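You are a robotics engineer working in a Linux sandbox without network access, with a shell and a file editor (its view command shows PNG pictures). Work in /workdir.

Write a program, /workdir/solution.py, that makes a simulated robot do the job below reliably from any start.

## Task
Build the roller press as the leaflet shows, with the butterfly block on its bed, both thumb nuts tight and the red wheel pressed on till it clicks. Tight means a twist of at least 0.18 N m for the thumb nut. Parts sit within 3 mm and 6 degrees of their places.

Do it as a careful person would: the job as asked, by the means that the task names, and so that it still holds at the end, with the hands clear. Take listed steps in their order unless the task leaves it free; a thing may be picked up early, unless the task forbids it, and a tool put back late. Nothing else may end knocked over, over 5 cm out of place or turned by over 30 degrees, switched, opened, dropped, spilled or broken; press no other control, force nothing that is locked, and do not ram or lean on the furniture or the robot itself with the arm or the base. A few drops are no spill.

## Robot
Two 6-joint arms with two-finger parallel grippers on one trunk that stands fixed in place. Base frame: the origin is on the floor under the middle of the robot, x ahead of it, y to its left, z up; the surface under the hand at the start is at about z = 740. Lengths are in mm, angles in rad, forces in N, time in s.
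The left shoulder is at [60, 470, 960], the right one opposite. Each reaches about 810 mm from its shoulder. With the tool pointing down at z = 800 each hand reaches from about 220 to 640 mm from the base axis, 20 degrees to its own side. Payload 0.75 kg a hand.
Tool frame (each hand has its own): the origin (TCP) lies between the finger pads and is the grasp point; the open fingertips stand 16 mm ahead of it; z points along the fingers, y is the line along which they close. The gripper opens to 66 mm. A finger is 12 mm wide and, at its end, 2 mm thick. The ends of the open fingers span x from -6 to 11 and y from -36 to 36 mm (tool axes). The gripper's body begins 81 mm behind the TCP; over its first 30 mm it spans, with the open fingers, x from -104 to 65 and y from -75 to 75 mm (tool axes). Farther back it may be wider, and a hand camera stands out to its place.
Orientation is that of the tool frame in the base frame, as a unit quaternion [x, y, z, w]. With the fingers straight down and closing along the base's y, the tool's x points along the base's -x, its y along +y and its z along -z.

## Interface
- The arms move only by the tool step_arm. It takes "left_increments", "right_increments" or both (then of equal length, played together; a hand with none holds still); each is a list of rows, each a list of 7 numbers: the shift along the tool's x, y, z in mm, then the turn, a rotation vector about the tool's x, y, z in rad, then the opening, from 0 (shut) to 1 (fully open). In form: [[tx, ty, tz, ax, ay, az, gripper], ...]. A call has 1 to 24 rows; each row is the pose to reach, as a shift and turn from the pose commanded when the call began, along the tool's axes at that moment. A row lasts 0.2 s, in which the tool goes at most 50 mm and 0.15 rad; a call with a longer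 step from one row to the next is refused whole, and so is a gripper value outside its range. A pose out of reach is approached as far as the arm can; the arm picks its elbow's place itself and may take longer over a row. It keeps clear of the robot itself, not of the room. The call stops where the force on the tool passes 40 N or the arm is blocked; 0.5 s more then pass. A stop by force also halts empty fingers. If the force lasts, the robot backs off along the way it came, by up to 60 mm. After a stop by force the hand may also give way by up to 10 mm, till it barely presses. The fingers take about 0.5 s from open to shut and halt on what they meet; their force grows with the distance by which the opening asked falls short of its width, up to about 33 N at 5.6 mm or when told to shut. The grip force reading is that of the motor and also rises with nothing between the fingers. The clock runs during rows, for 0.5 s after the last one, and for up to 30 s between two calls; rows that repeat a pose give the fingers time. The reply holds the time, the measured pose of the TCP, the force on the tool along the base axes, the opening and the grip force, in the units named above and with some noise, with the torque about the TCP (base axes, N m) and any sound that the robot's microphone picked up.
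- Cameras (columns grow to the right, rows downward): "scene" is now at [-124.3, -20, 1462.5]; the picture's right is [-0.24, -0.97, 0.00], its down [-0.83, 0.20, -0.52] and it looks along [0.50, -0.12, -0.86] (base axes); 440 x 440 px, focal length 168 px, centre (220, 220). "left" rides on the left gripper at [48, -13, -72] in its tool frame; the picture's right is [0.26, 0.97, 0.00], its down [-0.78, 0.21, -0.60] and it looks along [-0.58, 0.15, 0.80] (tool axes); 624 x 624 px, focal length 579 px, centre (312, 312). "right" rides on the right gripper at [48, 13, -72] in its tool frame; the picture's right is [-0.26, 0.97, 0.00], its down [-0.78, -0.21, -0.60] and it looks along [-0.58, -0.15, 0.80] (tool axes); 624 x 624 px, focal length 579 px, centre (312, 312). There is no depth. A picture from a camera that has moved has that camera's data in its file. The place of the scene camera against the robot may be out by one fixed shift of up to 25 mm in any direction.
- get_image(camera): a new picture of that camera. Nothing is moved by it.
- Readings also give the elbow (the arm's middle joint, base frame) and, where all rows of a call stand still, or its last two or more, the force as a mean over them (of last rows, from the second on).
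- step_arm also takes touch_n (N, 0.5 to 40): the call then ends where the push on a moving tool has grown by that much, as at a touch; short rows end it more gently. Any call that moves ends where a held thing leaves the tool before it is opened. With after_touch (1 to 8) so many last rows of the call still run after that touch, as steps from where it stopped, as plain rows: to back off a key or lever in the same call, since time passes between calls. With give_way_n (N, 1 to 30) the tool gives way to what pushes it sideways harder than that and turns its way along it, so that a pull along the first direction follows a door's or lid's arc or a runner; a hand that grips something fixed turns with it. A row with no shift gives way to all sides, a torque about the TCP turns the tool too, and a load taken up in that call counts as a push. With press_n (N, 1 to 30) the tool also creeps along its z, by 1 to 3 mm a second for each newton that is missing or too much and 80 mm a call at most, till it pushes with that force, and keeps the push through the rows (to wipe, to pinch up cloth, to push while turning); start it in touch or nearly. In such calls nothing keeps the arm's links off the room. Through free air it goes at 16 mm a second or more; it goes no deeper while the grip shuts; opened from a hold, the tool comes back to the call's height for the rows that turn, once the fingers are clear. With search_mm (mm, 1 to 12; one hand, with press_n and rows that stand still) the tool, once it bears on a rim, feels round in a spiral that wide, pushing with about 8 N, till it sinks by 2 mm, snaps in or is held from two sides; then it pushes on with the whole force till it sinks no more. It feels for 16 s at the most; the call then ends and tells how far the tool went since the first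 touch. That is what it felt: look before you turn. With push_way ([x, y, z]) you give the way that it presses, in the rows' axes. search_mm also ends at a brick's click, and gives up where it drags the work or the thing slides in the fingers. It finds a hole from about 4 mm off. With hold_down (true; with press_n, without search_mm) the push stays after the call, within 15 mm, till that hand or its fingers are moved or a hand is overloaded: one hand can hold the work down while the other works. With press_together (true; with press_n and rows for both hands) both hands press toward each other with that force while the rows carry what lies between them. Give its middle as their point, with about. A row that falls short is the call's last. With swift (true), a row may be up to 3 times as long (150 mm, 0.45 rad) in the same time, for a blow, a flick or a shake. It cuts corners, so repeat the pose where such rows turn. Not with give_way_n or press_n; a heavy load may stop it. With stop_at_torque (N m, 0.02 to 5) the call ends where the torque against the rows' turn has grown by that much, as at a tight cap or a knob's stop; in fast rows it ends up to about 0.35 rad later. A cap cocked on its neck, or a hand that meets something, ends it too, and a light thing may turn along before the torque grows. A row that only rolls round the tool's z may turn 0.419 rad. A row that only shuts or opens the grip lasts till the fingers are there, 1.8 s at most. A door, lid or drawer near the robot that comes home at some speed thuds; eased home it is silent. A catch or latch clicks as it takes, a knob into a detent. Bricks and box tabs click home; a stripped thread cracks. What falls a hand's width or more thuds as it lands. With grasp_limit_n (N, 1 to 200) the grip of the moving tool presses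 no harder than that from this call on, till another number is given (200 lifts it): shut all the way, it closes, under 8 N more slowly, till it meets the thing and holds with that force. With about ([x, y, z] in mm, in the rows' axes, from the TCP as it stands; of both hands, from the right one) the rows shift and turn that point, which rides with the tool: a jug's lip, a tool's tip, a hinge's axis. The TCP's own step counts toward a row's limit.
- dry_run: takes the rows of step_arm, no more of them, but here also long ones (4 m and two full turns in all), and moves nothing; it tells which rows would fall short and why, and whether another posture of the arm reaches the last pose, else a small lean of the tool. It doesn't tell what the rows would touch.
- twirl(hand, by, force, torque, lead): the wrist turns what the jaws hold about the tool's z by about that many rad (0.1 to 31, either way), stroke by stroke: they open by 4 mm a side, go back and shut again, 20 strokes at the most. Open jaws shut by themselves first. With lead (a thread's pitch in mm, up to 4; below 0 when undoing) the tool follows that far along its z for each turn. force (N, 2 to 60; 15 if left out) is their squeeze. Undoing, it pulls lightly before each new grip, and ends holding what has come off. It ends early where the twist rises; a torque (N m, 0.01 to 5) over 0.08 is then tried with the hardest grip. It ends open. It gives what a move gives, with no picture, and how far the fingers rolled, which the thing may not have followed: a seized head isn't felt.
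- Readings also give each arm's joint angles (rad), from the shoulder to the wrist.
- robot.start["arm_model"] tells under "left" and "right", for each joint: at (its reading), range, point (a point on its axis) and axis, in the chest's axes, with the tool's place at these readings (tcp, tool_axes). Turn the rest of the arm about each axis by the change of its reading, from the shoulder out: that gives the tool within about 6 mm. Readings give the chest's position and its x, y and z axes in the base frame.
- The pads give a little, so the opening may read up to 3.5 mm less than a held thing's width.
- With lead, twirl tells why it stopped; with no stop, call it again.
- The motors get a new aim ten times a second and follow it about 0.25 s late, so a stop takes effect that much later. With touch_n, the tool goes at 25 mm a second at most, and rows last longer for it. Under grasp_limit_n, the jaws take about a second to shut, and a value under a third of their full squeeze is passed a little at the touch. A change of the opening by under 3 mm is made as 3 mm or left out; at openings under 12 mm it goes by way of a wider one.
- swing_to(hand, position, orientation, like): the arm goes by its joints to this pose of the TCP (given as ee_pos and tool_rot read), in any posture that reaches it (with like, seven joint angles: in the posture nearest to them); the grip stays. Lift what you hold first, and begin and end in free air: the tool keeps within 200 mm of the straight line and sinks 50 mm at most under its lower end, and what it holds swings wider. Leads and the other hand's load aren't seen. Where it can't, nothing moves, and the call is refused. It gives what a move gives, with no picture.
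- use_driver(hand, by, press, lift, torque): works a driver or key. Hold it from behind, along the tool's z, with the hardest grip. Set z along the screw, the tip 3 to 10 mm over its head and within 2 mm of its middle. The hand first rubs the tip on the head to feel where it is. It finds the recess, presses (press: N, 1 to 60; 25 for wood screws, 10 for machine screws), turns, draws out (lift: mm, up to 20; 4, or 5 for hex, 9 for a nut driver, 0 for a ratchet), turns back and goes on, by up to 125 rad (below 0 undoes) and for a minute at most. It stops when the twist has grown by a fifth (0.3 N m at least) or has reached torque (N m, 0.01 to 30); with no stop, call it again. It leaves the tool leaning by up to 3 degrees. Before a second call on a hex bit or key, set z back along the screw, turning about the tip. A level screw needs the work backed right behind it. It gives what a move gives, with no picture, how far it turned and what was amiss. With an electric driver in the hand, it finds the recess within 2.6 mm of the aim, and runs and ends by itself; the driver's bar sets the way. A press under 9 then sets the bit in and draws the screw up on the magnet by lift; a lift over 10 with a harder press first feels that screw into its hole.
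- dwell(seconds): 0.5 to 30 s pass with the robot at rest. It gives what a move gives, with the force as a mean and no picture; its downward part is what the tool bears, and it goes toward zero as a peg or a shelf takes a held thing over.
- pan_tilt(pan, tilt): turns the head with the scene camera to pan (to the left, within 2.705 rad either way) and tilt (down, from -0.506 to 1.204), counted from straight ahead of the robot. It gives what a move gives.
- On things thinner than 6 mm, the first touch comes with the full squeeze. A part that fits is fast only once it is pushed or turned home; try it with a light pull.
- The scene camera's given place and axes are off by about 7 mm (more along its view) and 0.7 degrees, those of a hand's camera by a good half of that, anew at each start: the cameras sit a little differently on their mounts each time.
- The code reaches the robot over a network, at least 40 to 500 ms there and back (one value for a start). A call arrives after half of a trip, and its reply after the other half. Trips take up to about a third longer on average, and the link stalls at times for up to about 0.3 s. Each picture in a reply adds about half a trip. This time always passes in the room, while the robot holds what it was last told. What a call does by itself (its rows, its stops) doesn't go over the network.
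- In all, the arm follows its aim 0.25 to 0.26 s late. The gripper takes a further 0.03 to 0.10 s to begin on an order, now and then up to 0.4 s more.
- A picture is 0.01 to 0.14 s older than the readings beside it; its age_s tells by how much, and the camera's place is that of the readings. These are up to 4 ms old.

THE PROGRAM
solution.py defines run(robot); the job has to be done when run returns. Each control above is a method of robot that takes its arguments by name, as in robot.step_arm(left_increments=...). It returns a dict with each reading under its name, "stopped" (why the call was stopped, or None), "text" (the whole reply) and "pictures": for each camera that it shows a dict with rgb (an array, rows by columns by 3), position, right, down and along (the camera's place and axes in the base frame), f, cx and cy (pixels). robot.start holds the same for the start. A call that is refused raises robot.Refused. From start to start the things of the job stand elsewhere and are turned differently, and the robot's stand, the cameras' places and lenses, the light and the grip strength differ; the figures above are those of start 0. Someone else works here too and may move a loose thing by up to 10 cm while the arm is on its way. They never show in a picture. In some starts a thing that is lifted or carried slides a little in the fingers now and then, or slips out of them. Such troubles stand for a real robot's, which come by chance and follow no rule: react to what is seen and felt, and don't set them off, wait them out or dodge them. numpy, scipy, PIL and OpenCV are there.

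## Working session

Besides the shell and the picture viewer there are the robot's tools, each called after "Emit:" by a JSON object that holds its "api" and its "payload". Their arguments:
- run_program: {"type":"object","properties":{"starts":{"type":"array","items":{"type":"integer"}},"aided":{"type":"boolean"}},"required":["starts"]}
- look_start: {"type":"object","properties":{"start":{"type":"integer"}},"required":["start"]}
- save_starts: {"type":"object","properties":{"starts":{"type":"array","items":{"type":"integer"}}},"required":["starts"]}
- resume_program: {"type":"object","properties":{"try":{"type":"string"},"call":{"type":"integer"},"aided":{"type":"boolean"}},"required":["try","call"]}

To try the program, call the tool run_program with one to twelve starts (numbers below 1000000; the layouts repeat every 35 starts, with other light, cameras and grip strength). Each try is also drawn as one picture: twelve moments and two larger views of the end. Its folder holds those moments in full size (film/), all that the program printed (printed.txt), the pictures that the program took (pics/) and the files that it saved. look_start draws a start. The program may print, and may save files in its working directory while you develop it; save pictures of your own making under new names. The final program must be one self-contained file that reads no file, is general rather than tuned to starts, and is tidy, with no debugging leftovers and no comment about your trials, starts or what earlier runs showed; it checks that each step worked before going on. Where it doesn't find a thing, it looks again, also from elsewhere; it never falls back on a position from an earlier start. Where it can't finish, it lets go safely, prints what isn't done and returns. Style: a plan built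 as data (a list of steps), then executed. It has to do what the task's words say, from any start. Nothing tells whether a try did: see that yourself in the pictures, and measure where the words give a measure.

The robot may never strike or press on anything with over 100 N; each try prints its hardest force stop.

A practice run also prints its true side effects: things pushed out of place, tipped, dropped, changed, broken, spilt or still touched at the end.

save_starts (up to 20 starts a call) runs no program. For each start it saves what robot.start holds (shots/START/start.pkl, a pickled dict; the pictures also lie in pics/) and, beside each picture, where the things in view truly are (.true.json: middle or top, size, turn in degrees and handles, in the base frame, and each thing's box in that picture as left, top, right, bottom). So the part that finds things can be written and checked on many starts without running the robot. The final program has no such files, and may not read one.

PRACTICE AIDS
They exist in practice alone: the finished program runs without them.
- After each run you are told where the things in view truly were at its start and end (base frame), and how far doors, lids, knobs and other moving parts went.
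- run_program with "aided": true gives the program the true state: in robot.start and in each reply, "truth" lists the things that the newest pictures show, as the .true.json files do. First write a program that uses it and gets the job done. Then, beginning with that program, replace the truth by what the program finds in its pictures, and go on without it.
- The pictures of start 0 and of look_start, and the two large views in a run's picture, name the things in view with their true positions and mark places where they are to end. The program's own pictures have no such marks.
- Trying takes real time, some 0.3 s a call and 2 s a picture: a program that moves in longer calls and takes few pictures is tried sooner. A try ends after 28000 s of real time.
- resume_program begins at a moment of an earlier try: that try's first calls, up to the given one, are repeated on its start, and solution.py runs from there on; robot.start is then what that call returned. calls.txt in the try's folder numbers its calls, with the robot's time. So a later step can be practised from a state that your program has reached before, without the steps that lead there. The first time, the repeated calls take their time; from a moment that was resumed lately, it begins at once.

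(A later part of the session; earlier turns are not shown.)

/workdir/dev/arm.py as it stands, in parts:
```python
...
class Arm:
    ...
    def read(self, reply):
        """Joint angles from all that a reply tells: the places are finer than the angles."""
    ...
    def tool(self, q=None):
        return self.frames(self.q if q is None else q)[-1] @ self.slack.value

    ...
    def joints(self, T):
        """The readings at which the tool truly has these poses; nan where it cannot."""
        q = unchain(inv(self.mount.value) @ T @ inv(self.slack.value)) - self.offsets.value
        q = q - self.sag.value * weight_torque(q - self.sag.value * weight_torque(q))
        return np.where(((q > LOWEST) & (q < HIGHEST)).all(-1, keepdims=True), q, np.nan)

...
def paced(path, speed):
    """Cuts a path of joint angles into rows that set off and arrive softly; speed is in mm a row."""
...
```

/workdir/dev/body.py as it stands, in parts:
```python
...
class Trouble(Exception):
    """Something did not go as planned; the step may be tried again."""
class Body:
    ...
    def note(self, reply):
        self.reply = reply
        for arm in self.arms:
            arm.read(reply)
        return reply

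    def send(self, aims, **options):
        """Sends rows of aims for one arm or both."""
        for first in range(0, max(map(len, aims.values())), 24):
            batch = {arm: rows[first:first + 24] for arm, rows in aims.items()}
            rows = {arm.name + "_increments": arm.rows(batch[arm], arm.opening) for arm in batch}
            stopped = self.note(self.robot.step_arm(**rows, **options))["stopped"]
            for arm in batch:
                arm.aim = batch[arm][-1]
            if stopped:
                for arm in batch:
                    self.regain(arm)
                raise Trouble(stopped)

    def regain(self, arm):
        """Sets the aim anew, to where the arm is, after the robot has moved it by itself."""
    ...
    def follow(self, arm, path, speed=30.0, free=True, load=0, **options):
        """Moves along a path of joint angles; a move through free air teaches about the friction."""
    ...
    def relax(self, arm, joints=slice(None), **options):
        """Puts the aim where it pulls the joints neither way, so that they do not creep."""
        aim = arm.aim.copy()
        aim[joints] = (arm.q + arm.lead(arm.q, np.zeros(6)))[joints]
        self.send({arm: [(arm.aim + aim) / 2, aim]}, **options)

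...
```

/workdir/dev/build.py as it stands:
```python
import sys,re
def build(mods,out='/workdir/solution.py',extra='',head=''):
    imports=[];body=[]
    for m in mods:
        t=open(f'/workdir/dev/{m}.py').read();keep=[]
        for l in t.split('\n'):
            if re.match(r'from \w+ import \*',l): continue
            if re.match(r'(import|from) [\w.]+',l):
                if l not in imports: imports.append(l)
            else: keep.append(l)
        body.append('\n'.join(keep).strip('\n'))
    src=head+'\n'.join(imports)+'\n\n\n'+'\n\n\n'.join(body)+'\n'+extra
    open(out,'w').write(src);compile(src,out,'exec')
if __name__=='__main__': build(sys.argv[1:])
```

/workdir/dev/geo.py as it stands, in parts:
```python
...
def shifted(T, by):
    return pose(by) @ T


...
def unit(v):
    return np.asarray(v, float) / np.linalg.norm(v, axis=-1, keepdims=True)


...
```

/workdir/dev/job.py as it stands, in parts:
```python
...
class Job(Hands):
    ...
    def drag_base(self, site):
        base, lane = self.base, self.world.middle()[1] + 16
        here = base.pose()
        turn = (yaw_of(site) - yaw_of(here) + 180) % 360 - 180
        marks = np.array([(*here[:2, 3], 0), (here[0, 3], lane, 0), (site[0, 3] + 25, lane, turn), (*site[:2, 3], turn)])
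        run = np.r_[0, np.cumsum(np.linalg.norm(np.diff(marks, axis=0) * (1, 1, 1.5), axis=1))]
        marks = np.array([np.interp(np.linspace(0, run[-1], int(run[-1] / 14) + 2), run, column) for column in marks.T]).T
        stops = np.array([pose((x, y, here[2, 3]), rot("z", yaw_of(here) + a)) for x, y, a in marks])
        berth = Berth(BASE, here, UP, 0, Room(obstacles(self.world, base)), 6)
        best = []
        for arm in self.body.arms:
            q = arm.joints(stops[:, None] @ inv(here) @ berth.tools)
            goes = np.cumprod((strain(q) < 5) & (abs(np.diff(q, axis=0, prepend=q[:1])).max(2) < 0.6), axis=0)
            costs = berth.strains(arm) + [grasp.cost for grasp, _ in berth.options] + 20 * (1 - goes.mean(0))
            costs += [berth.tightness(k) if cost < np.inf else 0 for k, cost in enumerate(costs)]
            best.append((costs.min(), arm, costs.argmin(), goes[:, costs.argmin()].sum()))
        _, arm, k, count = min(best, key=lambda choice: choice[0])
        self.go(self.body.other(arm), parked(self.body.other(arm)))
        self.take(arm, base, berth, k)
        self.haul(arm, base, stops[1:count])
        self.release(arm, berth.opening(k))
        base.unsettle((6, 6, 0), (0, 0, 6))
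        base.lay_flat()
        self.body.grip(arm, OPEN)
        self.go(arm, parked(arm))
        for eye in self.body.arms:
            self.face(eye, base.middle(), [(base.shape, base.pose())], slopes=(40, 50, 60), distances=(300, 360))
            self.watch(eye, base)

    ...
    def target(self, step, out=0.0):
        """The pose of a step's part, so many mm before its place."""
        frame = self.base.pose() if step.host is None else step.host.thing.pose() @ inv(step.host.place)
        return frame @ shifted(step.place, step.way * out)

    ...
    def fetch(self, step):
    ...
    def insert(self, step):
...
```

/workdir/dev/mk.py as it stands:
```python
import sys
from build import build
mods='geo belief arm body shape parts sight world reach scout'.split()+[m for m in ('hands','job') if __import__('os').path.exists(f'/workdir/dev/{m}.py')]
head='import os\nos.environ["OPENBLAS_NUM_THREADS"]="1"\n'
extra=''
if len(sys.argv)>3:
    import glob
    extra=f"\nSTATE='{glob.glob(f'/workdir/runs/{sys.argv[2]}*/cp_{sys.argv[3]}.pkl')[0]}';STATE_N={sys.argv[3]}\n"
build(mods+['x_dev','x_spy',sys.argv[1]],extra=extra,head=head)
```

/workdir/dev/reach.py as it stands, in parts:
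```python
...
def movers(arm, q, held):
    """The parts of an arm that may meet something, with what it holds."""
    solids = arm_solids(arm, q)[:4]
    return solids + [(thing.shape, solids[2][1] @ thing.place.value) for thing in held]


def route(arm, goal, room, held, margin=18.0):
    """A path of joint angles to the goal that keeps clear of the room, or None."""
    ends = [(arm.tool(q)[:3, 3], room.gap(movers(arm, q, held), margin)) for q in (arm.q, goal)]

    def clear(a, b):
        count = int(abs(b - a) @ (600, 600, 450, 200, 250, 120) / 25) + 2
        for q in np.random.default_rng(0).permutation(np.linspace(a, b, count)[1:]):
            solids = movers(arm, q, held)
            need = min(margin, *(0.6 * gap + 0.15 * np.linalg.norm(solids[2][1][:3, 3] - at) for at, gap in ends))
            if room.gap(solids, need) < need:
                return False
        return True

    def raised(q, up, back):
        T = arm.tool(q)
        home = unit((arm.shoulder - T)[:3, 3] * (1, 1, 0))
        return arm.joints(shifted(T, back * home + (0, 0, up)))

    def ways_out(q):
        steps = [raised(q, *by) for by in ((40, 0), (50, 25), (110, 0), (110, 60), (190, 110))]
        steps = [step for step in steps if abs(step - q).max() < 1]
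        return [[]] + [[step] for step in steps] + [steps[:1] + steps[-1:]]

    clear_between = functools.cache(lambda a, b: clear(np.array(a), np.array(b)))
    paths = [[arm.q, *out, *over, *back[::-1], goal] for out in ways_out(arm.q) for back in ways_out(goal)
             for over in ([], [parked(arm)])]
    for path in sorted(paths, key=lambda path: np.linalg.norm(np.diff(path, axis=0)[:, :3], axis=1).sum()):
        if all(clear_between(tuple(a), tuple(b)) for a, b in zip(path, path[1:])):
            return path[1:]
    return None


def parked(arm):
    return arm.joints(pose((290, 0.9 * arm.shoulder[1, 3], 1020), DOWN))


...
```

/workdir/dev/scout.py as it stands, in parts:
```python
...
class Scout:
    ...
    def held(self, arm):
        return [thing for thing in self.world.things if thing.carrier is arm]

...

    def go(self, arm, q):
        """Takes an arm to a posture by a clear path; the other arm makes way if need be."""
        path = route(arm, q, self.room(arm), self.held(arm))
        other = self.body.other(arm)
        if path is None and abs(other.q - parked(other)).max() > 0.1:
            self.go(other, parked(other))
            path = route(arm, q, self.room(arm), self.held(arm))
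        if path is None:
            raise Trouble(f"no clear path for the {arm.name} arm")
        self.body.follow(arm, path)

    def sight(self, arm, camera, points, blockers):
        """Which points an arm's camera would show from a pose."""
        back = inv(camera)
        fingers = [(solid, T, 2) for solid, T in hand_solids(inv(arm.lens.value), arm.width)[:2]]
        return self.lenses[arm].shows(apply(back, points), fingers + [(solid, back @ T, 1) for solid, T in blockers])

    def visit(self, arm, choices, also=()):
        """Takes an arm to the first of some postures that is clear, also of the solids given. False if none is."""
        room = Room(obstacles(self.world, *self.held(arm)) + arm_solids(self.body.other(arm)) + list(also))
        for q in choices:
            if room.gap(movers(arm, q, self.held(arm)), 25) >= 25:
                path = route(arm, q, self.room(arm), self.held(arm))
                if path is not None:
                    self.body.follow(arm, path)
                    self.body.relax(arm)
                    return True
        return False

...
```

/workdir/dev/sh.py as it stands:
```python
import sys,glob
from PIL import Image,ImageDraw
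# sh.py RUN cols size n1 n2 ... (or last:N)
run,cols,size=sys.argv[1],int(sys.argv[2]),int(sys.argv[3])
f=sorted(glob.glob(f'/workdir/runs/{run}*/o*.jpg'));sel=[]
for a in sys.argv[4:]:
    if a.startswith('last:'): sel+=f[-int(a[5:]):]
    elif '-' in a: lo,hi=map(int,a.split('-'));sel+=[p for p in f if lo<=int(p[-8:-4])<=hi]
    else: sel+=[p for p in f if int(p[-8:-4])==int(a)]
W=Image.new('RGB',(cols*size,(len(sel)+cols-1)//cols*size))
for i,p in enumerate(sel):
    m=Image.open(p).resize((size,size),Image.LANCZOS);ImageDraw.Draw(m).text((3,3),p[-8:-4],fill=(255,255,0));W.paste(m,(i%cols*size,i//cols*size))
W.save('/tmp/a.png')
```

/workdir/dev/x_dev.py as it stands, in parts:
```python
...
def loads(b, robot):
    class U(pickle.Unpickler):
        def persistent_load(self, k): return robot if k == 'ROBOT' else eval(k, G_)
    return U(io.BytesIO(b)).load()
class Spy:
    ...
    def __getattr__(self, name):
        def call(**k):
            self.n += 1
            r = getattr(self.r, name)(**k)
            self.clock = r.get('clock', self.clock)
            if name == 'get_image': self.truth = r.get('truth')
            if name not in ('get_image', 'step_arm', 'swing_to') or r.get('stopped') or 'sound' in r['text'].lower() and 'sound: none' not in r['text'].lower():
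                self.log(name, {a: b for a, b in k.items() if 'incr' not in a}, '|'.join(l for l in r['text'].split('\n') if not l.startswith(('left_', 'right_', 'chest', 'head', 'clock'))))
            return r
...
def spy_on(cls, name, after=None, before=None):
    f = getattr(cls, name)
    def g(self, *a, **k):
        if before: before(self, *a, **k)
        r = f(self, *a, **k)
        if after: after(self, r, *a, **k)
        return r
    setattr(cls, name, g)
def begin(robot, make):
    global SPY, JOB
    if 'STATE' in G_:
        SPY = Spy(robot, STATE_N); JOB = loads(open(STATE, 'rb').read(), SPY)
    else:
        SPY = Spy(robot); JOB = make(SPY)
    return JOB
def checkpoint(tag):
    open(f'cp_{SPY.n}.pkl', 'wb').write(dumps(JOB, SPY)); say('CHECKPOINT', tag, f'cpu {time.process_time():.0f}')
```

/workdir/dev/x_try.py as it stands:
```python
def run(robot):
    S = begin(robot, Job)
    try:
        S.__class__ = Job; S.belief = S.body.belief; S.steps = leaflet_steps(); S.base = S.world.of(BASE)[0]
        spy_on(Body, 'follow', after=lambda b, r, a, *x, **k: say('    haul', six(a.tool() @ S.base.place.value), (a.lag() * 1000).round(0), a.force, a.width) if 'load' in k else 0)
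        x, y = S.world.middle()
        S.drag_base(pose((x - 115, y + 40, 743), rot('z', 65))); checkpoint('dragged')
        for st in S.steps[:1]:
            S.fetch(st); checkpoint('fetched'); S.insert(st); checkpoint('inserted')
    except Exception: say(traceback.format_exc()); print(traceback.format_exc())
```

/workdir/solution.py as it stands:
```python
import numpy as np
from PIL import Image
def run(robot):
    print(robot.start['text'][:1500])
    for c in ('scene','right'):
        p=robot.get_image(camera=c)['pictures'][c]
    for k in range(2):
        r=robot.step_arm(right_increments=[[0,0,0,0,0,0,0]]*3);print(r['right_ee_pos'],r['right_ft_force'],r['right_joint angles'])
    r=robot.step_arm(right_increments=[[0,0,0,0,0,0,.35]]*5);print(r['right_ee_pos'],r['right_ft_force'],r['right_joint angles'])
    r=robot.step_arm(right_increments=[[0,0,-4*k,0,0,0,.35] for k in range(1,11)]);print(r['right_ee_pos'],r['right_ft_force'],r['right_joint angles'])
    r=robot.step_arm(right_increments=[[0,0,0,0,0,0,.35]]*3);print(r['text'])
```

```bash
cd /workdir/dev
python3 - <<'E'
s=open('body.py').read()
s=s.replace('''            stopped = self.note(self.robot.step_arm(**rows, **options))["stopped"]
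''','''            reply = self.note(self.robot.step_arm(**rows, **options))
            stopped = reply["stopped"] or "out of reach" in reply["text"] and "the arm fell short of its pose"
''')
s=s.replace("self.send({arm: [(arm.aim + aim) / 2, aim]}, **options)","self.send({arm: paced([arm.aim, aim], 12)}, **options)")
open('body.py','w').write(s)
s=open('x_dev.py').read()
s=s.replace("or r.get('stopped') or","or r.get('stopped') or 'out of reach' in r['text'] or").replace("if not l.startswith(('left_', 'right_', 'chest', 'head', 'clock'))","if not l.startswith(('left_', 'right_', 'chest', 'head', 'clock')) and 'joints allow' not in l")
open('x_dev.py','w').write(s)
E
sed -i 's/pose((x - 115, y + 40, 743), rot(.z., 65))/pose((330, y + 40, 743), rot("z", 90))/; s/S.steps\[:1\]/S.steps[:2]/' x_try.py; python3 mk.py x_try 015 79
```

```text
(no output)
```

Emit:
{"api": "resume_program", "payload": {"try": "015_start1", "call": 79, "aided": true}}

```text
start 1: the program ran to its end; ended at 257 s after 46 calls; force stops 0; side effects: press cheek2 is still touched; picture: runs/018_start1/film.png
truly, at the start (base frame, mm): press base middle [412.0, -84.0, 805.0], turned 110.0 degrees; slotted cheek middle [502.0, 270.0, 796.0], turned -90.0 degrees; brass bearing middle [281.0, 256.0, 756.0], turned -54.0 degrees; pressure block middle [435.0, -220.0, 753.0], turned -168.0 degrees; bed rest middle [527.0, 110.0, 777.0], turned -90.0 degrees; slotted cheek middle [502.0, 205.0, 796.0], turned -90.0 degrees; brass bearing middle [307.0, 314.0, 754.0], turned -137.0 degrees; pressure block middle [316.0, -364.0, 759.0], turned -62.0 degrees; bed rest middle [472.0, 110.0, 777.0], turned -90.0 degrees; drive roller middle [407.0, 202.0, 761.0], turned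 180.0 degrees; top roller middle [347.0, 220.0, 761.0], turned -179.0 degrees; press bed middle [447.0, -295.0, 759.0], turned -90.0 degrees; butterfly printing block middle [709.0, -435.0, 747.0], turned 161.0 degrees; press bridge middle [447.0, -382.0, 758.0], turned 0.0 degrees; thumb nut middle [311.0, -316.0, 753.0], turned -121.0 degrees; thumb nut middle [303.0, -443.0, 753.0], turned -87.0 degrees
truly, at the end (base frame, mm): press base middle [336.0, -69.0, 805.0], turned 87.0 degrees; slotted cheek middle [502.0, 270.0, 796.0], turned -90.0 degrees; brass bearing middle [281.0, 256.0, 756.0], turned -54.0 degrees; pressure block middle [435.0, -220.0, 753.0], turned -168.0 degrees; bed rest middle [527.0, 110.0, 777.0], turned -90.0 degrees; slotted cheek middle [501.0, 205.0, 815.0], turned -91.0 degrees; brass bearing middle [307.0, 314.0, 754.0], turned -137.0 degrees; pressure block middle [316.0, -364.0, 759.0], turned -62.0 degrees; bed rest middle [472.0, 110.0, 777.0], turned -90.0 degrees; drive roller middle [407.0, 202.0, 761.0], turned 179.0 degrees; top roller middle [347.0, 220.0, 761.0], turned -179.0 degrees; press bed middle [447.0, -295.0, 759.0], turned -90.0 degrees; butterfly printing block middle [709.0, -435.0, 747.0], turned 161.0 degrees; press bridge middle [447.0, -382.0, 758.0], turned 0.0 degrees; thumb nut middle [311.0, -316.0, 753.0], turned -121.0 degrees; thumb nut middle [303.0, -443.0, 753.0], turned -87.0 degrees
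Traceback (most recent call last):
  File "solution.py", line 1759, in run
    S.fetch(st); checkpoint('fetched'); S.insert(st); checkpoint('inserted')
                                        ~~~~~~~~^^^^
  File "solution.py", line 1652, in insert
    self.go(arm, arm.joints(self.target(step, step.travel + HOVER) @ inv(thing.place.value)))
    ~~~~~~~^^^^^^^^^^^^^^^^^^^^^^^^^^^^^^^^^^^^^^^^^^^^^^^^^^^^^^^^^^^^^^^^^^^^^^^^^^^^^^^^^^
  File "solution.py", line 1398, in go
    raise Trouble(f"no clear path for the {arm.name} arm")
<run_path>.Trouble: no clear path for the left arm
```

```bash
cd /workdir && cut -c1-230 runs/018*/log.txt
```

```text
[80 179] take right base lean 0 w 13.5 [415.1 -83.1 742.8  -0.    0.  110. ]
[83 185]   watch right base q0.81 sh0.35 su4 [415.3 -83.1 742.8  -0.    0.  110. ]
[86 188]   watch right base q0.75 sh0.22 su3 [415.3 -83.  742.8  -0.    0.  110.1]
[89 192]     nudge miss [ 0.66 -0.24  0.51] [] lag [ 0. -0. -0.  0.  0. -0.] [ 0.8  1.3 -4.6]
[91 194]   took 13.4 [ 0.8 -0.  -0.1 -0.   0.1  0. ]
[92 196]     haul [412.2 -84.8 743.3  -0.5   0.1 107.6] [15. -4.  9.  8.  2. 32.] [ 8.   5.7 -6.3] 13.4
[93 198]     haul [398.2 -88.1 743.5  -0.2  -0.1 101.5] [26. -2.  6.  8.  4. 23.] [ 8.2  4.5 -7.3] 13.4
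[94 199]     haul [387.5 -87.8 743.7  -0.2   0.1  97.6] [37. -2.  9. 11.  0. 13.] [ 9.8  5.  -4.6] 13.4
[95 201]     haul [374.8 -87.  743.6  -0.3   0.1  94.3] [44. -1.  8. 15.  0.  7.] [10.3  4.8 -6.4] 13.4
[96 203]     haul [361.  -84.9 743.8  -0.2  -0.3  91. ] [46.  0.  3. 14.  5. 10.] [10.5  3.  -0.6] 13.4
[97 204]     haul [356.7 -83.4 743.9  -0.    0.2  89.5] [62.  3.  0. 16.  1. 20.] [  4.8 -11.8   7.2] 13.4
[98 206]     haul [349.3 -77.9 743.8  -0.    0.2  87.1] [81.  5.  0. 17. -4. -7.] [  5.4 -15.2  11.9] 13.4
[99 208]     haul [338.9 -66.9 743.4  -0.1   0.3  87.6] [ 93.   3.   0.  20.  -9. -32.] [  6.6 -16.7  15.3] 13.4
[99 208] release [array([ 0., -0., -0.,  0.,  0., -0.])] lag [ 93.   3.   0.  20.  -9. -32.] [  6.6 -16.7  15.3]
[107 226]   watch left base q0.83 sh1.00 su0 [339.7 -67.9 743.    0.   -0.   87.1]
[110 231]   watch right base q0.86 sh1.00 su2 [339.4 -67.9 743.1  -0.   -0.   87.1]
[110 231] CHECKPOINT dragged cpu 2
[111 236] take left cheek lean -10 w 56 [502.2 208.6 747.2   0.2  -0.3  90.7]
[115 245]   watch left cheek q0.76 sh0.78 su5 [ 284.6 -148.4    4.9    0.1   -0.3    3.5]
[118 248]   watch left cheek q0.69 sh0.89 su2 [ 284.6 -148.4    5.1    0.1   -0.3    3.5]
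[121 252]     nudge miss [-0.37 -3.05  0.65] [] lag [-0.  0.  0.  0.  0.  0.] [ 2.7 -1.8  2.3]
[123 255]   took 55.4 [ 1.6 -0.  -0.7 -0.   0.1 -0. ]
[125 257]   watch left cheek q0.61 sh0.89 su0 [ 284.1 -147.3   24.7    0.    -0.4    2.5]
[125 257] CHECKPOINT fetched cpu 3
[125 257] Traceback (most recent call last):
  File "solution.py", line 1759, in run
    S.fetch(st); checkpoint('fetched'); S.insert(st); checkpoint('inserted')
                                        ~~~~~~~~^^^^
  File "solution.py", line 1652, in insert
    self.go(arm, arm.joints(self.target(step, step.travel + HOVER) @ inv(thing.place.value)))
    ~~~~~~~^^^^^^^^^^^^^^^^^^^^^^^^^^^^^^^^^^^^^^^^^^^^^^^^^^^^^^^^^^^^^^^^^^^^^^^^^^^^^^^^^^
  File "solution.py", line 1398, in go
    raise Trouble(f"no clear path for the {arm.name} arm")
<run_path>.Trouble: no clear path for the left arm
```

```bash
cd /workdir/dev && cat > off.py <<'E'
"""Offline: exec the current dev build and load a checkpoint:  exec(open('off.py').read()); S=load('018',125)"""
import glob,os,sys
os.environ["OPENBLAS_NUM_THREADS"]="1"
import build as _b
_b.build('geo belief arm body shape parts sight world reach scout hands job x_dev'.split(),out='/tmp/off_sol.py')
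exec(compile(open('/tmp/off_sol.py').read(),'/tmp/off_sol.py','exec'))
def load(run,n,robot=None): return loads(open(glob.glob(f'/workdir/runs/{run}*/cp_{n}.pkl')[0],'rb').read(),robot)
E
cat > /tmp/t.py <<'E'
exec(open('off.py').read())
S=load('018',125);st=S.steps[0];t=st.thing;a=t.carrier
T=S.target(st,st.travel+HOVER)@inv(t.place.value);q=a.joints(T);print(six(a.tool()),a.q,six(T),q)
room=S.room(a)
for qq in (a.q,q,parked(a)):
    print([round(room.gap([m],30),1) for m in movers(a,qq,[t])])
for up,back in ((40, 0), (50, 25), (110, 0), (110, 60), (190, 110)):
  for qq in (a.q,q):
    T=a.tool(qq);home=unit((a.shoulder - T)[:3, 3] * (1, 1, 0));r=a.joints(shifted(T, back * home + (0, 0, up)))
    print(up,back,r,[round(room.gap(movers(a,x,[t]),30),1) for x in np.linspace(qq,r,7)] if not np.isnan(r).any() else 0)
E
python3 - < /tmp/t.py
```

```text
[501.5 212.  862.6 179.7  10.6 -90. ] [-0.6   0.73  1.13  0.17  1.38 -2.22] [341.7 -26.7 871.8 179.7  10.2  87.5] [-1.04  0.75  1.06 -0.09  1.17  0.6 ]
[30, 30, 30, 30, np.float64(19.9)]
[30, np.float64(11.0), 30, 30, np.float64(10.0)]
[30, 30, 30, 30, 30]
40 0 [-0.6   0.69  1.07  0.17  1.48 -2.2 ] [np.float64(19.9), np.float64(26.5), 30, 30, 30, 30, 30]
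40 0 [-1.03  0.72  0.99 -0.08  1.28  0.59] [np.float64(10.0), np.float64(10.2), np.float64(10.3), np.float64(10.4), np.float64(10.3), np.float64(10.2), np.float64(10.0)]
50 25 [-0.6   0.58  1.22  0.17  1.44 -2.21] [np.float64(19.9), np.float64(28.4), 30, 30, 30, 30, 30]
50 25 [-1.03  0.6   1.15 -0.09  1.23  0.6 ] [np.float64(10.0), np.float64(6.8), np.float64(3.5), np.float64(0.1), 0.0, 0.0, 0.0]
110 0 [-0.6   0.66  0.89  0.17  1.69 -2.17] [np.float64(19.9), 30, 30, 30, 30, 30, 30]
110 0 [-1.03  0.71  0.77 -0.08  1.51  0.57] [np.float64(10.0), np.float64(11.8), np.float64(13.2), np.float64(13.6), np.float64(13.2), np.float64(11.9), np.float64(15.5)]
110 60 [-0.61  0.41  1.31  0.16  1.53 -2.2 ] [np.float64(19.9), 30, 30, 30, 30, np.float64(26.7), 30]
110 60 [-1.03  0.43  1.23 -0.08  1.31  0.59] [np.float64(10.0), np.float64(3.2), 0.0, 0.0, 0.0, np.float64(8.6), np.float64(18.6)]
190 110 [-0.61  0.21  1.34  0.16  1.69 -2.18] [np.float64(19.9), 30, 30, np.float64(28.5), 30, 30, 30]
190 110 [-1.02  0.24  1.26 -0.08  1.48  0.58] [np.float64(10.0), 0.0, 0.0, np.float64(7.9), 30, 30, 30]
```

```bash
cd /workdir/dev && python3 - <<'E'
s=open('reach.py').read()
a=s.index('def route(');b=s.index('def parked(')
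s=s[:a]+'''def route(arm, goal, room, held, margin=18.0):
    """A clear way to the goal, as three paths of joint angles: up and out, across, and in. None if there is none."""

    @functools.cache
    def clear(a, b, need):
        count = int(abs(np.subtract(b, a)) @ (600, 600, 450, 200, 250, 120) / 25) + 2
        stations = np.random.default_rng(0).permutation(np.linspace(a, b, count))
        return all(room.gap(movers(arm, q, held), need) >= need for q in stations)

    def open_path(path, need):
        return all(clear(tuple(a), tuple(b), need) for a, b in zip(path, path[1:]))

    def ways_out(q):
        T, gap = arm.tool(q), room.gap(movers(arm, q, held), margin)
        home = unit((arm.shoulder - T)[:3, 3] * (1, 1, 0))
        ways = [np.array([q])]
        for lean in (np.zeros(3), 0.55 * home, -T[:3, 2] / max(-T[2, 2], 0.5) * (1, 1, 0)):
            way = [q, *arm.joints(np.array([shifted(T, up * (lean + UP)) for up in range(30, 181, 30)]))]
            for n in range(1, len(way)):
                if not (abs(way[n] - way[n - 1]).max() < 0.5 and open_path(way[n - 1:n + 1], 0.6 * gap - 0.5)):
                    break
                ways.append(np.array(way[:n + 1]))
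        return ways

    legs = [(out, np.array([out[-1], *over, back[-1]]), back[::-1]) for out, back, over
            in itertools.product(ways_out(arm.q), ways_out(goal), ([], [parked(arm)]))]
    legs.sort(key=lambda paths: np.linalg.norm(np.diff(np.vstack(paths), axis=0)[:, :3], axis=1).sum())
    for need in (margin, margin / 2):
        for paths in legs:
            if all(clear(end, end, need) for end in map(tuple, paths[1])) and open_path(paths[1], need):
                return [path[1:] for path in paths]
    return None


'''+s[b:]
open('reach.py','w').write(s)
s=open('scout.py').read()
a=s.index('    def go(self');b=s.index('    def sight(self')
s=s[:a]+'''    def travel(self, arm, q):
        """Takes an arm to a posture by a clear path. False if there is none."""
        paths = route(arm, q, self.room(arm), self.held(arm))
        for path, speed in zip(paths or (), (18, 32, 14)):
            if len(path):
                self.body.follow(arm, path, speed)
        return paths is not None

    def go(self, arm, q):
        """Takes an arm to a posture; the other arm makes way if need be."""
        other = self.body.other(arm)
        if np.isnan(q).any() or not (self.travel(arm, q) or self.travel(other, parked(other)) and self.travel(arm, q)):
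            raise Trouble(f"no clear path for the {arm.name} arm")

    def park(self, arm):
        if abs(arm.q - parked(arm)).max() > 0.1:
            self.go(arm, parked(arm))

'''+s[b:]
s=s.replace('''            if room.gap(movers(arm, q, self.held(arm)), 25) >= 25:
                path = route(arm, q, self.room(arm), self.held(arm))
                if path is not None:
                    self.body.follow(arm, path)
                    self.body.relax(arm)
                    return True''','''            if room.gap(movers(arm, q, self.held(arm)), 25) >= 25 and self.travel(arm, q):
                self.body.relax(arm)
                return True''').replace("            self.go(arm, parked(arm))\n\n    def sweep","            self.park(arm)\n\n    def sweep")
open('scout.py','w').write(s)
s=open('job.py').read().replace("self.go(self.body.other(arm), parked(self.body.other(arm)))","self.park(self.body.other(arm))").replace("self.go(arm, parked(arm))","self.park(arm)")
open('job.py','w').write(s)
E
cat >> x_spy.py <<'E'
def _pre(b, arm, path, *a, **k): arm._q0 = arm.q.copy(); arm._w0 = arm.way.copy()
def _post(b, r, arm, path, *a, **k):
    if JOINTS and abs(path[-1] - arm._q0).max() < 0.06:
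        f = lambda v: ' '.join(f'{x:5.1f}' for x in v * 1000)
        n = 3 if abs(path[-1] - arm._q0)[3:].max() < 1e-5 else 6
        say('      ask', f((path[-1] - arm._q0)[:n]), '| miss', f(path[-1] - arm.q), '| aim-q', f((arm.aim - arm.q)[:3]), '| trim', f(arm.trim[:3, 0]), ';', f(arm.trim[:3, 1]))
spy_on(Body, 'follow', before=_pre, after=_post)
JOINTS = True
E
cat > x_try.py <<'E'
def run(robot):
    S = begin(robot, Job)
    try:
        for st in S.steps[:2]:
            if st.thing is None: S.fetch(st); checkpoint('fetched')
            S.insert(st); checkpoint('inserted')
    except Exception: say(traceback.format_exc()); print(traceback.format_exc()[-300:])
E
python3 mk.py x_try 018 110
```

```text
(no output)
```

Emit:
{"api": "resume_program", "payload": {"try": "018_start1", "call": 110}}

```text
start 1: the program ran to its end; ended at 374 s after 104 calls; force stops 0; side effects: none; picture: runs/019_start1/film.png
truly, at the start (base frame, mm): press base middle [412.0, -84.0, 805.0], turned 110.0 degrees; slotted cheek middle [502.0, 270.0, 796.0], turned -90.0 degrees; brass bearing middle [281.0, 256.0, 756.0], turned -54.0 degrees; pressure block middle [435.0, -220.0, 753.0], turned -168.0 degrees; bed rest middle [527.0, 110.0, 777.0], turned -90.0 degrees; slotted cheek middle [502.0, 205.0, 796.0], turned -90.0 degrees; brass bearing middle [307.0, 314.0, 754.0], turned -137.0 degrees; pressure block middle [316.0, -364.0, 759.0], turned -62.0 degrees; bed rest middle [472.0, 110.0, 777.0], turned -90.0 degrees; drive roller middle [407.0, 202.0, 761.0], turned 180.0 degrees; top roller middle [347.0, 220.0, 761.0], turned -179.0 degrees; press bed middle [447.0, -295.0, 759.0], turned -90.0 degrees; butterfly printing block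 middle [709.0, -435.0, 747.0], turned 161.0 degrees; press bridge middle [447.0, -382.0, 758.0], turned 0.0 degrees; thumb nut middle [311.0, -316.0, 753.0], turned -121.0 degrees; thumb nut middle [303.0, -443.0, 753.0], turned -87.0 degrees
truly, at the end (base frame, mm): press base middle [336.0, -69.0, 805.0], turned 87.0 degrees; slotted cheek middle [333.0, -116.0, 800.0], turned 86.0 degrees; brass bearing middle [281.0, 256.0, 756.0], turned -54.0 degrees; pressure block middle [435.0, -220.0, 753.0], turned -168.0 degrees; bed rest middle [527.0, 110.0, 777.0], turned -90.0 degrees; slotted cheek middle [339.0, -22.0, 800.0], turned 86.0 degrees; brass bearing middle [307.0, 314.0, 754.0], turned -137.0 degrees; pressure block middle [316.0, -364.0, 759.0], turned -62.0 degrees; bed rest middle [472.0, 110.0, 777.0], turned -90.0 degrees; drive roller middle [407.0, 202.0, 761.0], turned 179.0 degrees; top roller middle [347.0, 220.0, 761.0], turned -180.0 degrees; press bed middle [447.0, -295.0, 759.0], turned -90.0 degrees; butterfly printing block middle [709.0, -435.0, 747.0], turned 161.0 degrees; press bridge middle [447.0, -382.0, 758.0], turned 0.0 degrees; thumb nut middle [303.0, -443.0, 753.0], turned -87.0 degrees; hand wheel middle [342.0, 96.0, 771.0], turned 165.0 degrees
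```

```bash
cd /workdir && cut -c1-200 runs/019*/log.txt | head -70
```

```text
[111 236] take left cheek lean -10 w 56 [502.2 208.6 747.2   0.2  -0.3  90.7]
[115 245]   watch left cheek q0.76 sh0.79 su6 [ 284.6 -148.4    5.     0.1   -0.4    3.5]
[118 248]   watch left cheek q0.69 sh0.89 su2 [ 284.6 -148.4    5.     0.    -0.3    3.4]
[119 250]       ask   3.9  15.0  23.6   4.8 -44.0   4.2 | miss  -2.0   4.8  -4.8   4.3   1.9  -2.8 | aim-q   0.5  -5.6  -3.1 | trim  -1.4  -1.5   1.2 ;  -1.1   1.9  -2.4
[120 250]       ask  -0.3   3.8  -3.2 | miss  -0.4  -4.5   2.6  -5.2  -0.1  -2.0 | aim-q  -3.7 -11.0  -8.8 | trim  -1.9  -4.0   2.5 ;  -0.6   0.6  -3.6
[121 252]       ask  -2.3  -4.3   2.8 | miss  -0.4   3.8   1.2  -0.7   2.3   0.0 | aim-q  -4.6 -37.6  -0.9 | trim  -2.0  -2.1   3.1 ;  -0.5  -1.3  -3.1
[121 252]     nudge miss [-1.24  0.5  -2.24] [] lag [-0.  0.  0.  0.  0.  0.] [ 8.4 -5.4 -2.2]
[123 254]   took 55.4 [-0.3 -0.   1.8 -0.  -0.2 -0. ]
[124 256]       ask   0.4 -27.3 -26.0  -1.6  52.9   8.1 | miss   1.3  -5.0  -9.1   2.1   4.0  -1.9 | aim-q   1.6 -42.5 -17.9 | trim  -2.0  -2.1   3.1 ;  -0.5  -1.3  -3.1
[125 256]   watch left cheek q0.61 sh0.91 su1 [ 284.9 -143.6   22.6    1.4   -0.4    2.9]
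[125 256] CHECKPOINT fetched cpu 2
[132 276]   watch left base q0.66 sh0.36 su2 | cheek q0.64 sh0.91 su0 [47.1 -0.6 34.6 -0.4 -0.1  0.3]
[133 276]   watch right base q0.89 sh0.78 su2 | cheek q0.68 sh0.90 su1 [47.1 -0.6 34.6 -0.4 -0.1  0.3]
[134 278]       ask   2.8  13.6   8.0  -9.2 -17.1  12.8 | miss   1.6   3.7  -6.8  -1.2   6.2   3.8 | aim-q   3.4  -6.9  -7.2 | trim   0.9  -1.2  -0.7 ;  -0.5   1.0  -5.1
[135 278]   watch left base q0.66 sh0.38 su6 | cheek q0.66 sh0.91 su0 [46.6  0.1 25.1 -0.1  0.1  0.2]
[136 278]   watch right base q0.89 sh0.76 su0 | cheek q0.73 sh0.92 su2 [46.5  0.1 25.  -0.1  0.1  0.2]
[138 280]       ask  -0.3  -1.1  -1.5 | miss  -0.1  -1.1  -1.5  -1.9   0.0   0.0 | aim-q  -1.7 -41.0 -12.0 | trim   0.6  -2.0  -1.7 ;  -0.2   1.7  -4.1
[139 281]       ask  -1.0  -1.0  -1.6 | miss  -0.8  -0.5   0.7   0.2  -1.7  -2.0 | aim-q  -3.0 -42.0 -11.8 | trim   0.2  -2.2  -1.3 ;   0.1   1.9  -4.4
[140 282]       ask  -0.7   0.5  -1.1 | miss   0.5  -4.4  -0.6  -0.4   1.5  -2.0 | aim-q  -2.4 -12.0 -12.5 | trim   0.4  -4.3  -1.6 ;  -0.1  -0.1  -4.2
[141 283]       ask   0.2  -5.2   1.0 | miss  -0.8  -1.4   1.1   0.5  -0.2   0.0 | aim-q  -3.4 -43.4  -5.7 | trim   0.4  -5.0  -0.8 ;  -0.1   0.4  -3.5
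[142 284]       ask  -0.6  -1.3   0.8 | miss  -0.6  -1.0   1.1   0.0  -0.2   0.0 | aim-q  -3.0 -44.1  -4.2 | trim  -0.1  -5.4  -0.3 ;   0.3   0.8  -3.1
[143 285]       ask  -0.5  -0.8   0.8 | miss   1.7  -0.2   0.4  -0.9  -0.3   0.0 | aim-q  -1.7 -44.2  -4.0 | trim   0.7  -5.5  -0.2 ;  -0.3   0.9  -2.9
[143 285]     nudge miss [0.64 0.35 0.02] [array([46.6,  0.6, 24. , -0.1, -0.1, -0.2])] lag [ 0. -0.  0.  0.  0. -1.] [  5.2 -11.3  -3. ]
[144 286]       ask   1.3   5.0  -2.7 | miss  -2.3   2.7  -2.8   0.2   0.8  -1.0 | aim-q   1.1  -9.2 -15.0 | trim  -0.5  -4.3  -1.8 ;  -1.4   2.0  -1.5
[145 287]       ask  -2.2   2.3  -2.0 | miss  -2.1  -2.5   1.3   0.4   1.7   3.0 | aim-q  -4.2 -12.0 -14.0 | trim  -1.7  -5.4  -1.2 ;  -0.3   1.1  -1.9
[146 288]       ask  -1.9  -3.3   2.9 | miss   1.0  -2.8   2.8   0.1  -5.0  -2.0 | aim-q  -3.4 -47.1  -1.4 | trim  -1.2  -6.8   0.4 ;  -0.7   2.3  -0.5
[147 289]       ask   1.1   0.0  -2.7 | miss   0.1   1.3  11.2   1.5  -5.6   0.0 | aim-q   1.2 -45.8  -2.9 | trim  -1.2  -6.8   5.6 ;  -0.6   2.3  -5.2
[147 289]     nudge miss [-0.97  2.65 -4.19] [array([44.4, -1.1, 26.2, -0.1,  0.2, -0.1])] lag [ 0.  0.  0.  0. -8. -1.] [ 0.2 -0.6 -5.8]
[148 290]       ask   1.0   7.1   3.7 | miss   1.7   3.4  -3.4  -1.6  11.4   0.0 | aim-q   2.7  -8.4  -4.1 | trim  -1.2  -6.8   5.6 ;  -0.6   2.3  -5.2
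[149 292]       ask   0.7  -3.0   8.9 | miss   0.2   2.3  -1.2  -0.2  -0.3   0.0 | aim-q   1.4 -44.5  -1.9 | trim  -1.2  -6.8   5.6 ;  -0.6   2.3  -5.2
[150 292]       ask   0.1   2.5  -1.6 | miss   0.3   2.8  -3.7   0.2   1.6  -1.0 | aim-q   1.6  -9.0  -7.8 | trim  -1.2  -6.8   5.6 ;  -0.6   2.3  -5.2
[151 293]       ask   0.3   1.9  -1.9 | miss   0.2   1.6  -2.5  -0.1  -0.0   0.0 | aim-q   1.4 -10.1  -6.6 | trim  -1.2  -6.8   5.6 ;  -0.6   2.3  -5.2
[151 293]     nudge miss [ 0.41 -0.48 -0.14] [array([47.5,  0.4, 21.1, -0. , -0.2, -0.1])] lag [ 0.  2. -2.  0.  0. -2.] [ 1.  -2.5  0.9]
[152 294]       ask   0.1   4.2  -3.9 | miss  -0.3   1.7  -3.9   0.1  -2.1   0.0 | aim-q   1.0 -10.0  -8.1 | trim  -1.2  -6.8   5.6 ;  -0.6   2.3  -5.2
[152 294]     nudge miss [ 0.85 -1.53  0.3 ] [array([48.5,  0.9, 19.7,  0.1, -0.4, -0.1])] lag [ 0.  2. -4.  0.  0. -2.] [-3.5  6.  -1. ]
[153 295]       ask  -0.2   6.0  -7.9 | miss  -0.2   5.1  -6.9  -0.0   0.4   0.0 | aim-q   1.0  -6.7 -11.1 | trim  -1.2  -6.8   5.6 ;  -0.6   2.3  -5.2
[153 295]     nudge miss [ 0.67 -1.29 -0.7 ] [array([48.3,  0.7, 19.5,  0.1, -0.4, -0.1])] lag [ 0.  5. -7.  0.  0. -2.] [-4.7  8.7  1.3]
[154 296]       ask  -0.2   8.1  -8.3 | miss  -0.3   7.6  -7.4  -0.1  -0.2   0.0 | aim-q  -3.8  -4.1 -11.5 | trim  -1.2  -6.8   5.6 ;  -0.6   2.3  -5.2
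[154 296]     nudge miss [ 0.55 -1.16 -2.02] [array([48.1,  0.6, 19.5,  0.1, -0.4, -0.1])] lag [-0.  8. -7.  0.  0. -2.] [-3.5  5.8  1.7]
[155 297]       ask  -0.3  12.9 -10.4 | miss  -0.6   5.5  -8.6  -0.5   3.0   0.0 | aim-q  -4.0  -6.3 -12.8 | trim  -1.2  -6.8   5.6 ;  -0.6   2.3  -5.2
[155 297]     nudge miss [ 0.24 -1.32 -0.46] [array([48.3,  0.3, 16. ,  0.2, -0.5, -0.1])] lag [-0.  5. -9.  0.  0. -2.] [-3.1  5.8  0.1]
[156 299]       ask   0.3   7.6  22.9  -5.0 -39.0   5.1 | miss   0.9   2.9   5.3  -2.2 -10.4  -1.9 | aim-q   2.0  -8.9   4.7 | trim  -1.2  -6.8   5.6 ;  -0.6   2.3  -5.2
[156 299] release [array([47.3,  0.3,  8.5, -0. , -0.2, -0.3])] lag [  1.   3.   5.  -2. -10.   0.] [ 1.2 -1.6  6.9]
[160 304]   watch left base q0.75 sh0.61 su1 | cheek q0.77 sh0.84 su0 [46.7  0.3  8.5  0.   0.  -0.3]
[161 304]   watch right base q0.90 sh0.74 su1 | cheek q0.74 sh0.87 su2 [46.9  0.3  8.7 -0.  -0.  -0.3]
[161 304] CHECKPOINT inserted cpu 4
[162 309] take left cheek lean 30 w 56 [502.6 272.9 747.2   0.2  -0.2  90.4]
[166 316]   watch left cheek q0.74 sh1.00 su5 [ 349.3 -145.1    4.8   -0.     0.3 -176.5]
[169 319]   watch left cheek q0.84 sh1.00 su1 [ 349.3 -145.1    5.    -0.     0.3 -176.5]
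[170 321]       ask  12.2   5.0  54.2   8.4 -50.3  -9.4 | miss   1.3   1.8   1.6  -3.2  -1.3  -0.4 | aim-q   4.7  -6.3  -1.7 | trim   1.4   1.4   1.3 ;   0.2  -0.8  -2.6
[171 322]       ask   0.2   2.9   0.7 | miss  -0.0   2.1  -3.4   0.1   5.2   1.0 | aim-q   4.5  -4.2  -5.7 | trim   1.4   2.4  -0.8 ;   0.2  -0.0  -3.7
[171 322]     nudge miss [-0.2   0.19  0.06] [] lag [0. 0. 0. 0. 0. 0.] [ 1.1 -2.   3.1]
[173 324]   took 55.4 [-0.5  0.  -0.3 -0.  -0.1 -0. ]
[174 326]       ask   0.4 -31.6 -17.7  -0.5  45.0  20.4 | miss  -1.3  -5.6  -4.2   4.6   4.1  -1.6 | aim-q   3.1 -40.0 -16.3 | trim   1.4   2.4  -0.8 ;   0.2  -0.0  -3.7
[175 326]   watch left cheek q0.79 sh1.00 su0 [ 349.7 -142.8   23.2   -0.5    0.3 -176.5]
[175 326] CHECKPOINT fetched cpu 4
[182 345]   watch left base q0.78 sh0.45 su6 | cheek q0.69 sh1.00 su0 [-46.7   0.5  34.2  -0.3  -0.   -0.2]
[183 345]   watch right base q0.88 sh0.62 su2 | cheek q0.72 sh0.91 su1 [-46.7   0.5  34.5  -0.3   0.   -0.2]
[184 348]       ask   1.7  16.2   1.7  -8.3 -14.2   6.0 | miss  -2.2   0.8  -5.5   5.4   1.8  -4.0 | aim-q   1.3  -9.4  -8.1 | trim  -0.1  -1.8  -4.2 ;  -1.6   0.1  -2.7
[185 348]   watch left base q0.75 sh0.44 su1 | cheek q0.71 sh1.00 su1 [-46.   -0.   23.8   0.1  -0.    0. ]
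[186 348]   watch right base q0.89 sh0.61 su2 | cheek q0.72 sh0.92 su1 [-45.9   0.   23.9   0.1  -0.    0. ]
[188 350]       ask  -1.0   0.9  -3.3 | miss  -1.0  -1.7  -1.5   0.2  -5.2   7.0 | aim-q  -2.5 -11.3 -18.0 | trim  -0.9  -2.8  -4.9 ;  -0.9  -0.5  -2.0
[189 351]       ask  -0.1   1.1  -7.3 | miss  -0.4  -1.2   2.9  -1.6   0.0   0.0 | aim-q  -2.8 -12.3 -15.1 | trim  -0.9  -3.4  -3.7 ;  -0.9  -0.9  -2.9
[190 352]       ask  -0.9  -1.3   2.8 | miss  -0.4  -1.2   4.5   0.3  -5.4  -4.0 | aim-q  -3.4 -43.4  -3.0 | trim  -1.1  -4.3  -1.5 ;  -0.8  -0.0  -0.9
[190 352]     nudge miss [-0.01  0.02 -0.54] [array([-47. ,  -0. ,  24.5,   0.2,  -0.1,  -0.2])] lag [-0.  0.  0.  0. -5.  0.] [ 6.7 -9.1 -2.8]
[191 352]   watch left base q0.74 sh0.42 su1 | cheek q0.69 sh1.00 su0 [-47.1  -0.1  24.3   0.2  -0.1  -0.2]
[192 352]   watch right base q0.87 sh0.59 su1 | cheek q0.73 sh0.92 su1 [-47.1  -0.   24.3   0.2  -0.1  -0.1]
[194 354]       ask   0.6  -0.4   0.5 | miss   0.7   0.1  -2.8  -0.0  -0.1  -2.0 | aim-q   1.8 -43.8  -6.2 | trim  -0.5  -4.2  -2.8 ;  -0.2  -0.0  -2.0
[195 355]       ask   0.5   0.0  -2.7 | miss   0.3   0.4  -0.4  -3.1  -7.1   0.0 | aim-q   2.6 -43.4 -16.1 | trim  -0.4  -4.2  -2.9 ;  -0.1  -0.0  -1.9
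[196 356]       ask  -0.1   3.7  -8.0 | miss  -1.7   1.1  -1.3   5.8  -0.2  -5.0 | aim-q   1.0 -11.1 -17.4 | trim  -0.4  -3.7  -3.5 ;  -0.1   0.4  -1.5
```

```bash
cd /workdir && cut -c1-200 runs/019*/log.txt | tail -n +71 | grep -v ' ask '; python3 dev/sh.py 019 4 470 115 118 125 132 133 160 161 192
```

```text
[196 356]     nudge miss [ 0.09  0.07 -0.55] [array([-47.1,   0.1,  24.6,   0.2,  -0.1,  -0.4])] lag [ 0.  0. -0.  0.  0.  0.] [-4.9 10.6 -0.5]
[200 360]     nudge miss [0.27 0.25 0.43] [array([-47.3,   0.3,  21.6,   0.1,  -0.4,  -0.3])] lag [ 0. -0.  0. -3.  0.  1.] [  5.5 -10.8  -4.3]
[204 363]     nudge miss [ 0.26 -0.38 -0.53] [array([-46.6,   0.3,  21.5,   0.2,  -0.4,  -0.1])] lag [ 0.  0.  0. -1.  0.  1.] [ 2.9 -6.3 -5. ]
[205 364]     nudge miss [-0.4   0.93 -1.75] [array([-47.9,  -0.5,  21.7,   0.1,  -0.2,   0. ])] lag [ 0.  4. -4.  0.  0.  1.] [-3.1  4.8  0.2]
[206 365]     nudge miss [ 0.58 -0.32 -0.42] [array([-46.7,   0.6,  19.2,   0.2,  -0.3,  -0.1])] lag [0. 4. 0. 0. 3. 0.] [ 4.9 -4.7  3.7]
[207 366]     nudge miss [ 0.68 -0.58 -1.74] [array([-46.5,   0.7,  19.2,   0.3,  -0.4,  -0.2])] lag [ 0.  5. -3.  0.  0.  0.] [-6.2 10.  -0.5]
[208 367]     nudge miss [ 0.46 -0.67 -1.35] [array([-46.4,   0.5,  16.9,   0.4,  -0.5,  -0.2])] lag [ 0.  3. -1.  0.  0.  0.] [-6.5  9.2  0. ]
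[209 369] release [array([-47. ,   0.1,   8.2,   0.1,  -0.2,  -0.2])] lag [ -0.   0.  13.  -4. -16.   3.] [ 0.9 -1.2  4.9]
[213 374]   watch left base q0.80 sh0.52 su3 | cheek q0.78 sh0.89 su1 [-46.9   0.2   8.   -0.    0.1  -0.1]
[214 374]   watch right base q0.86 sh0.66 su1 | cheek q0.72 sh0.85 su1 [-46.8   0.2   8.4  -0.    0.1  -0.1]
[214 374] CHECKPOINT inserted cpu 6
```

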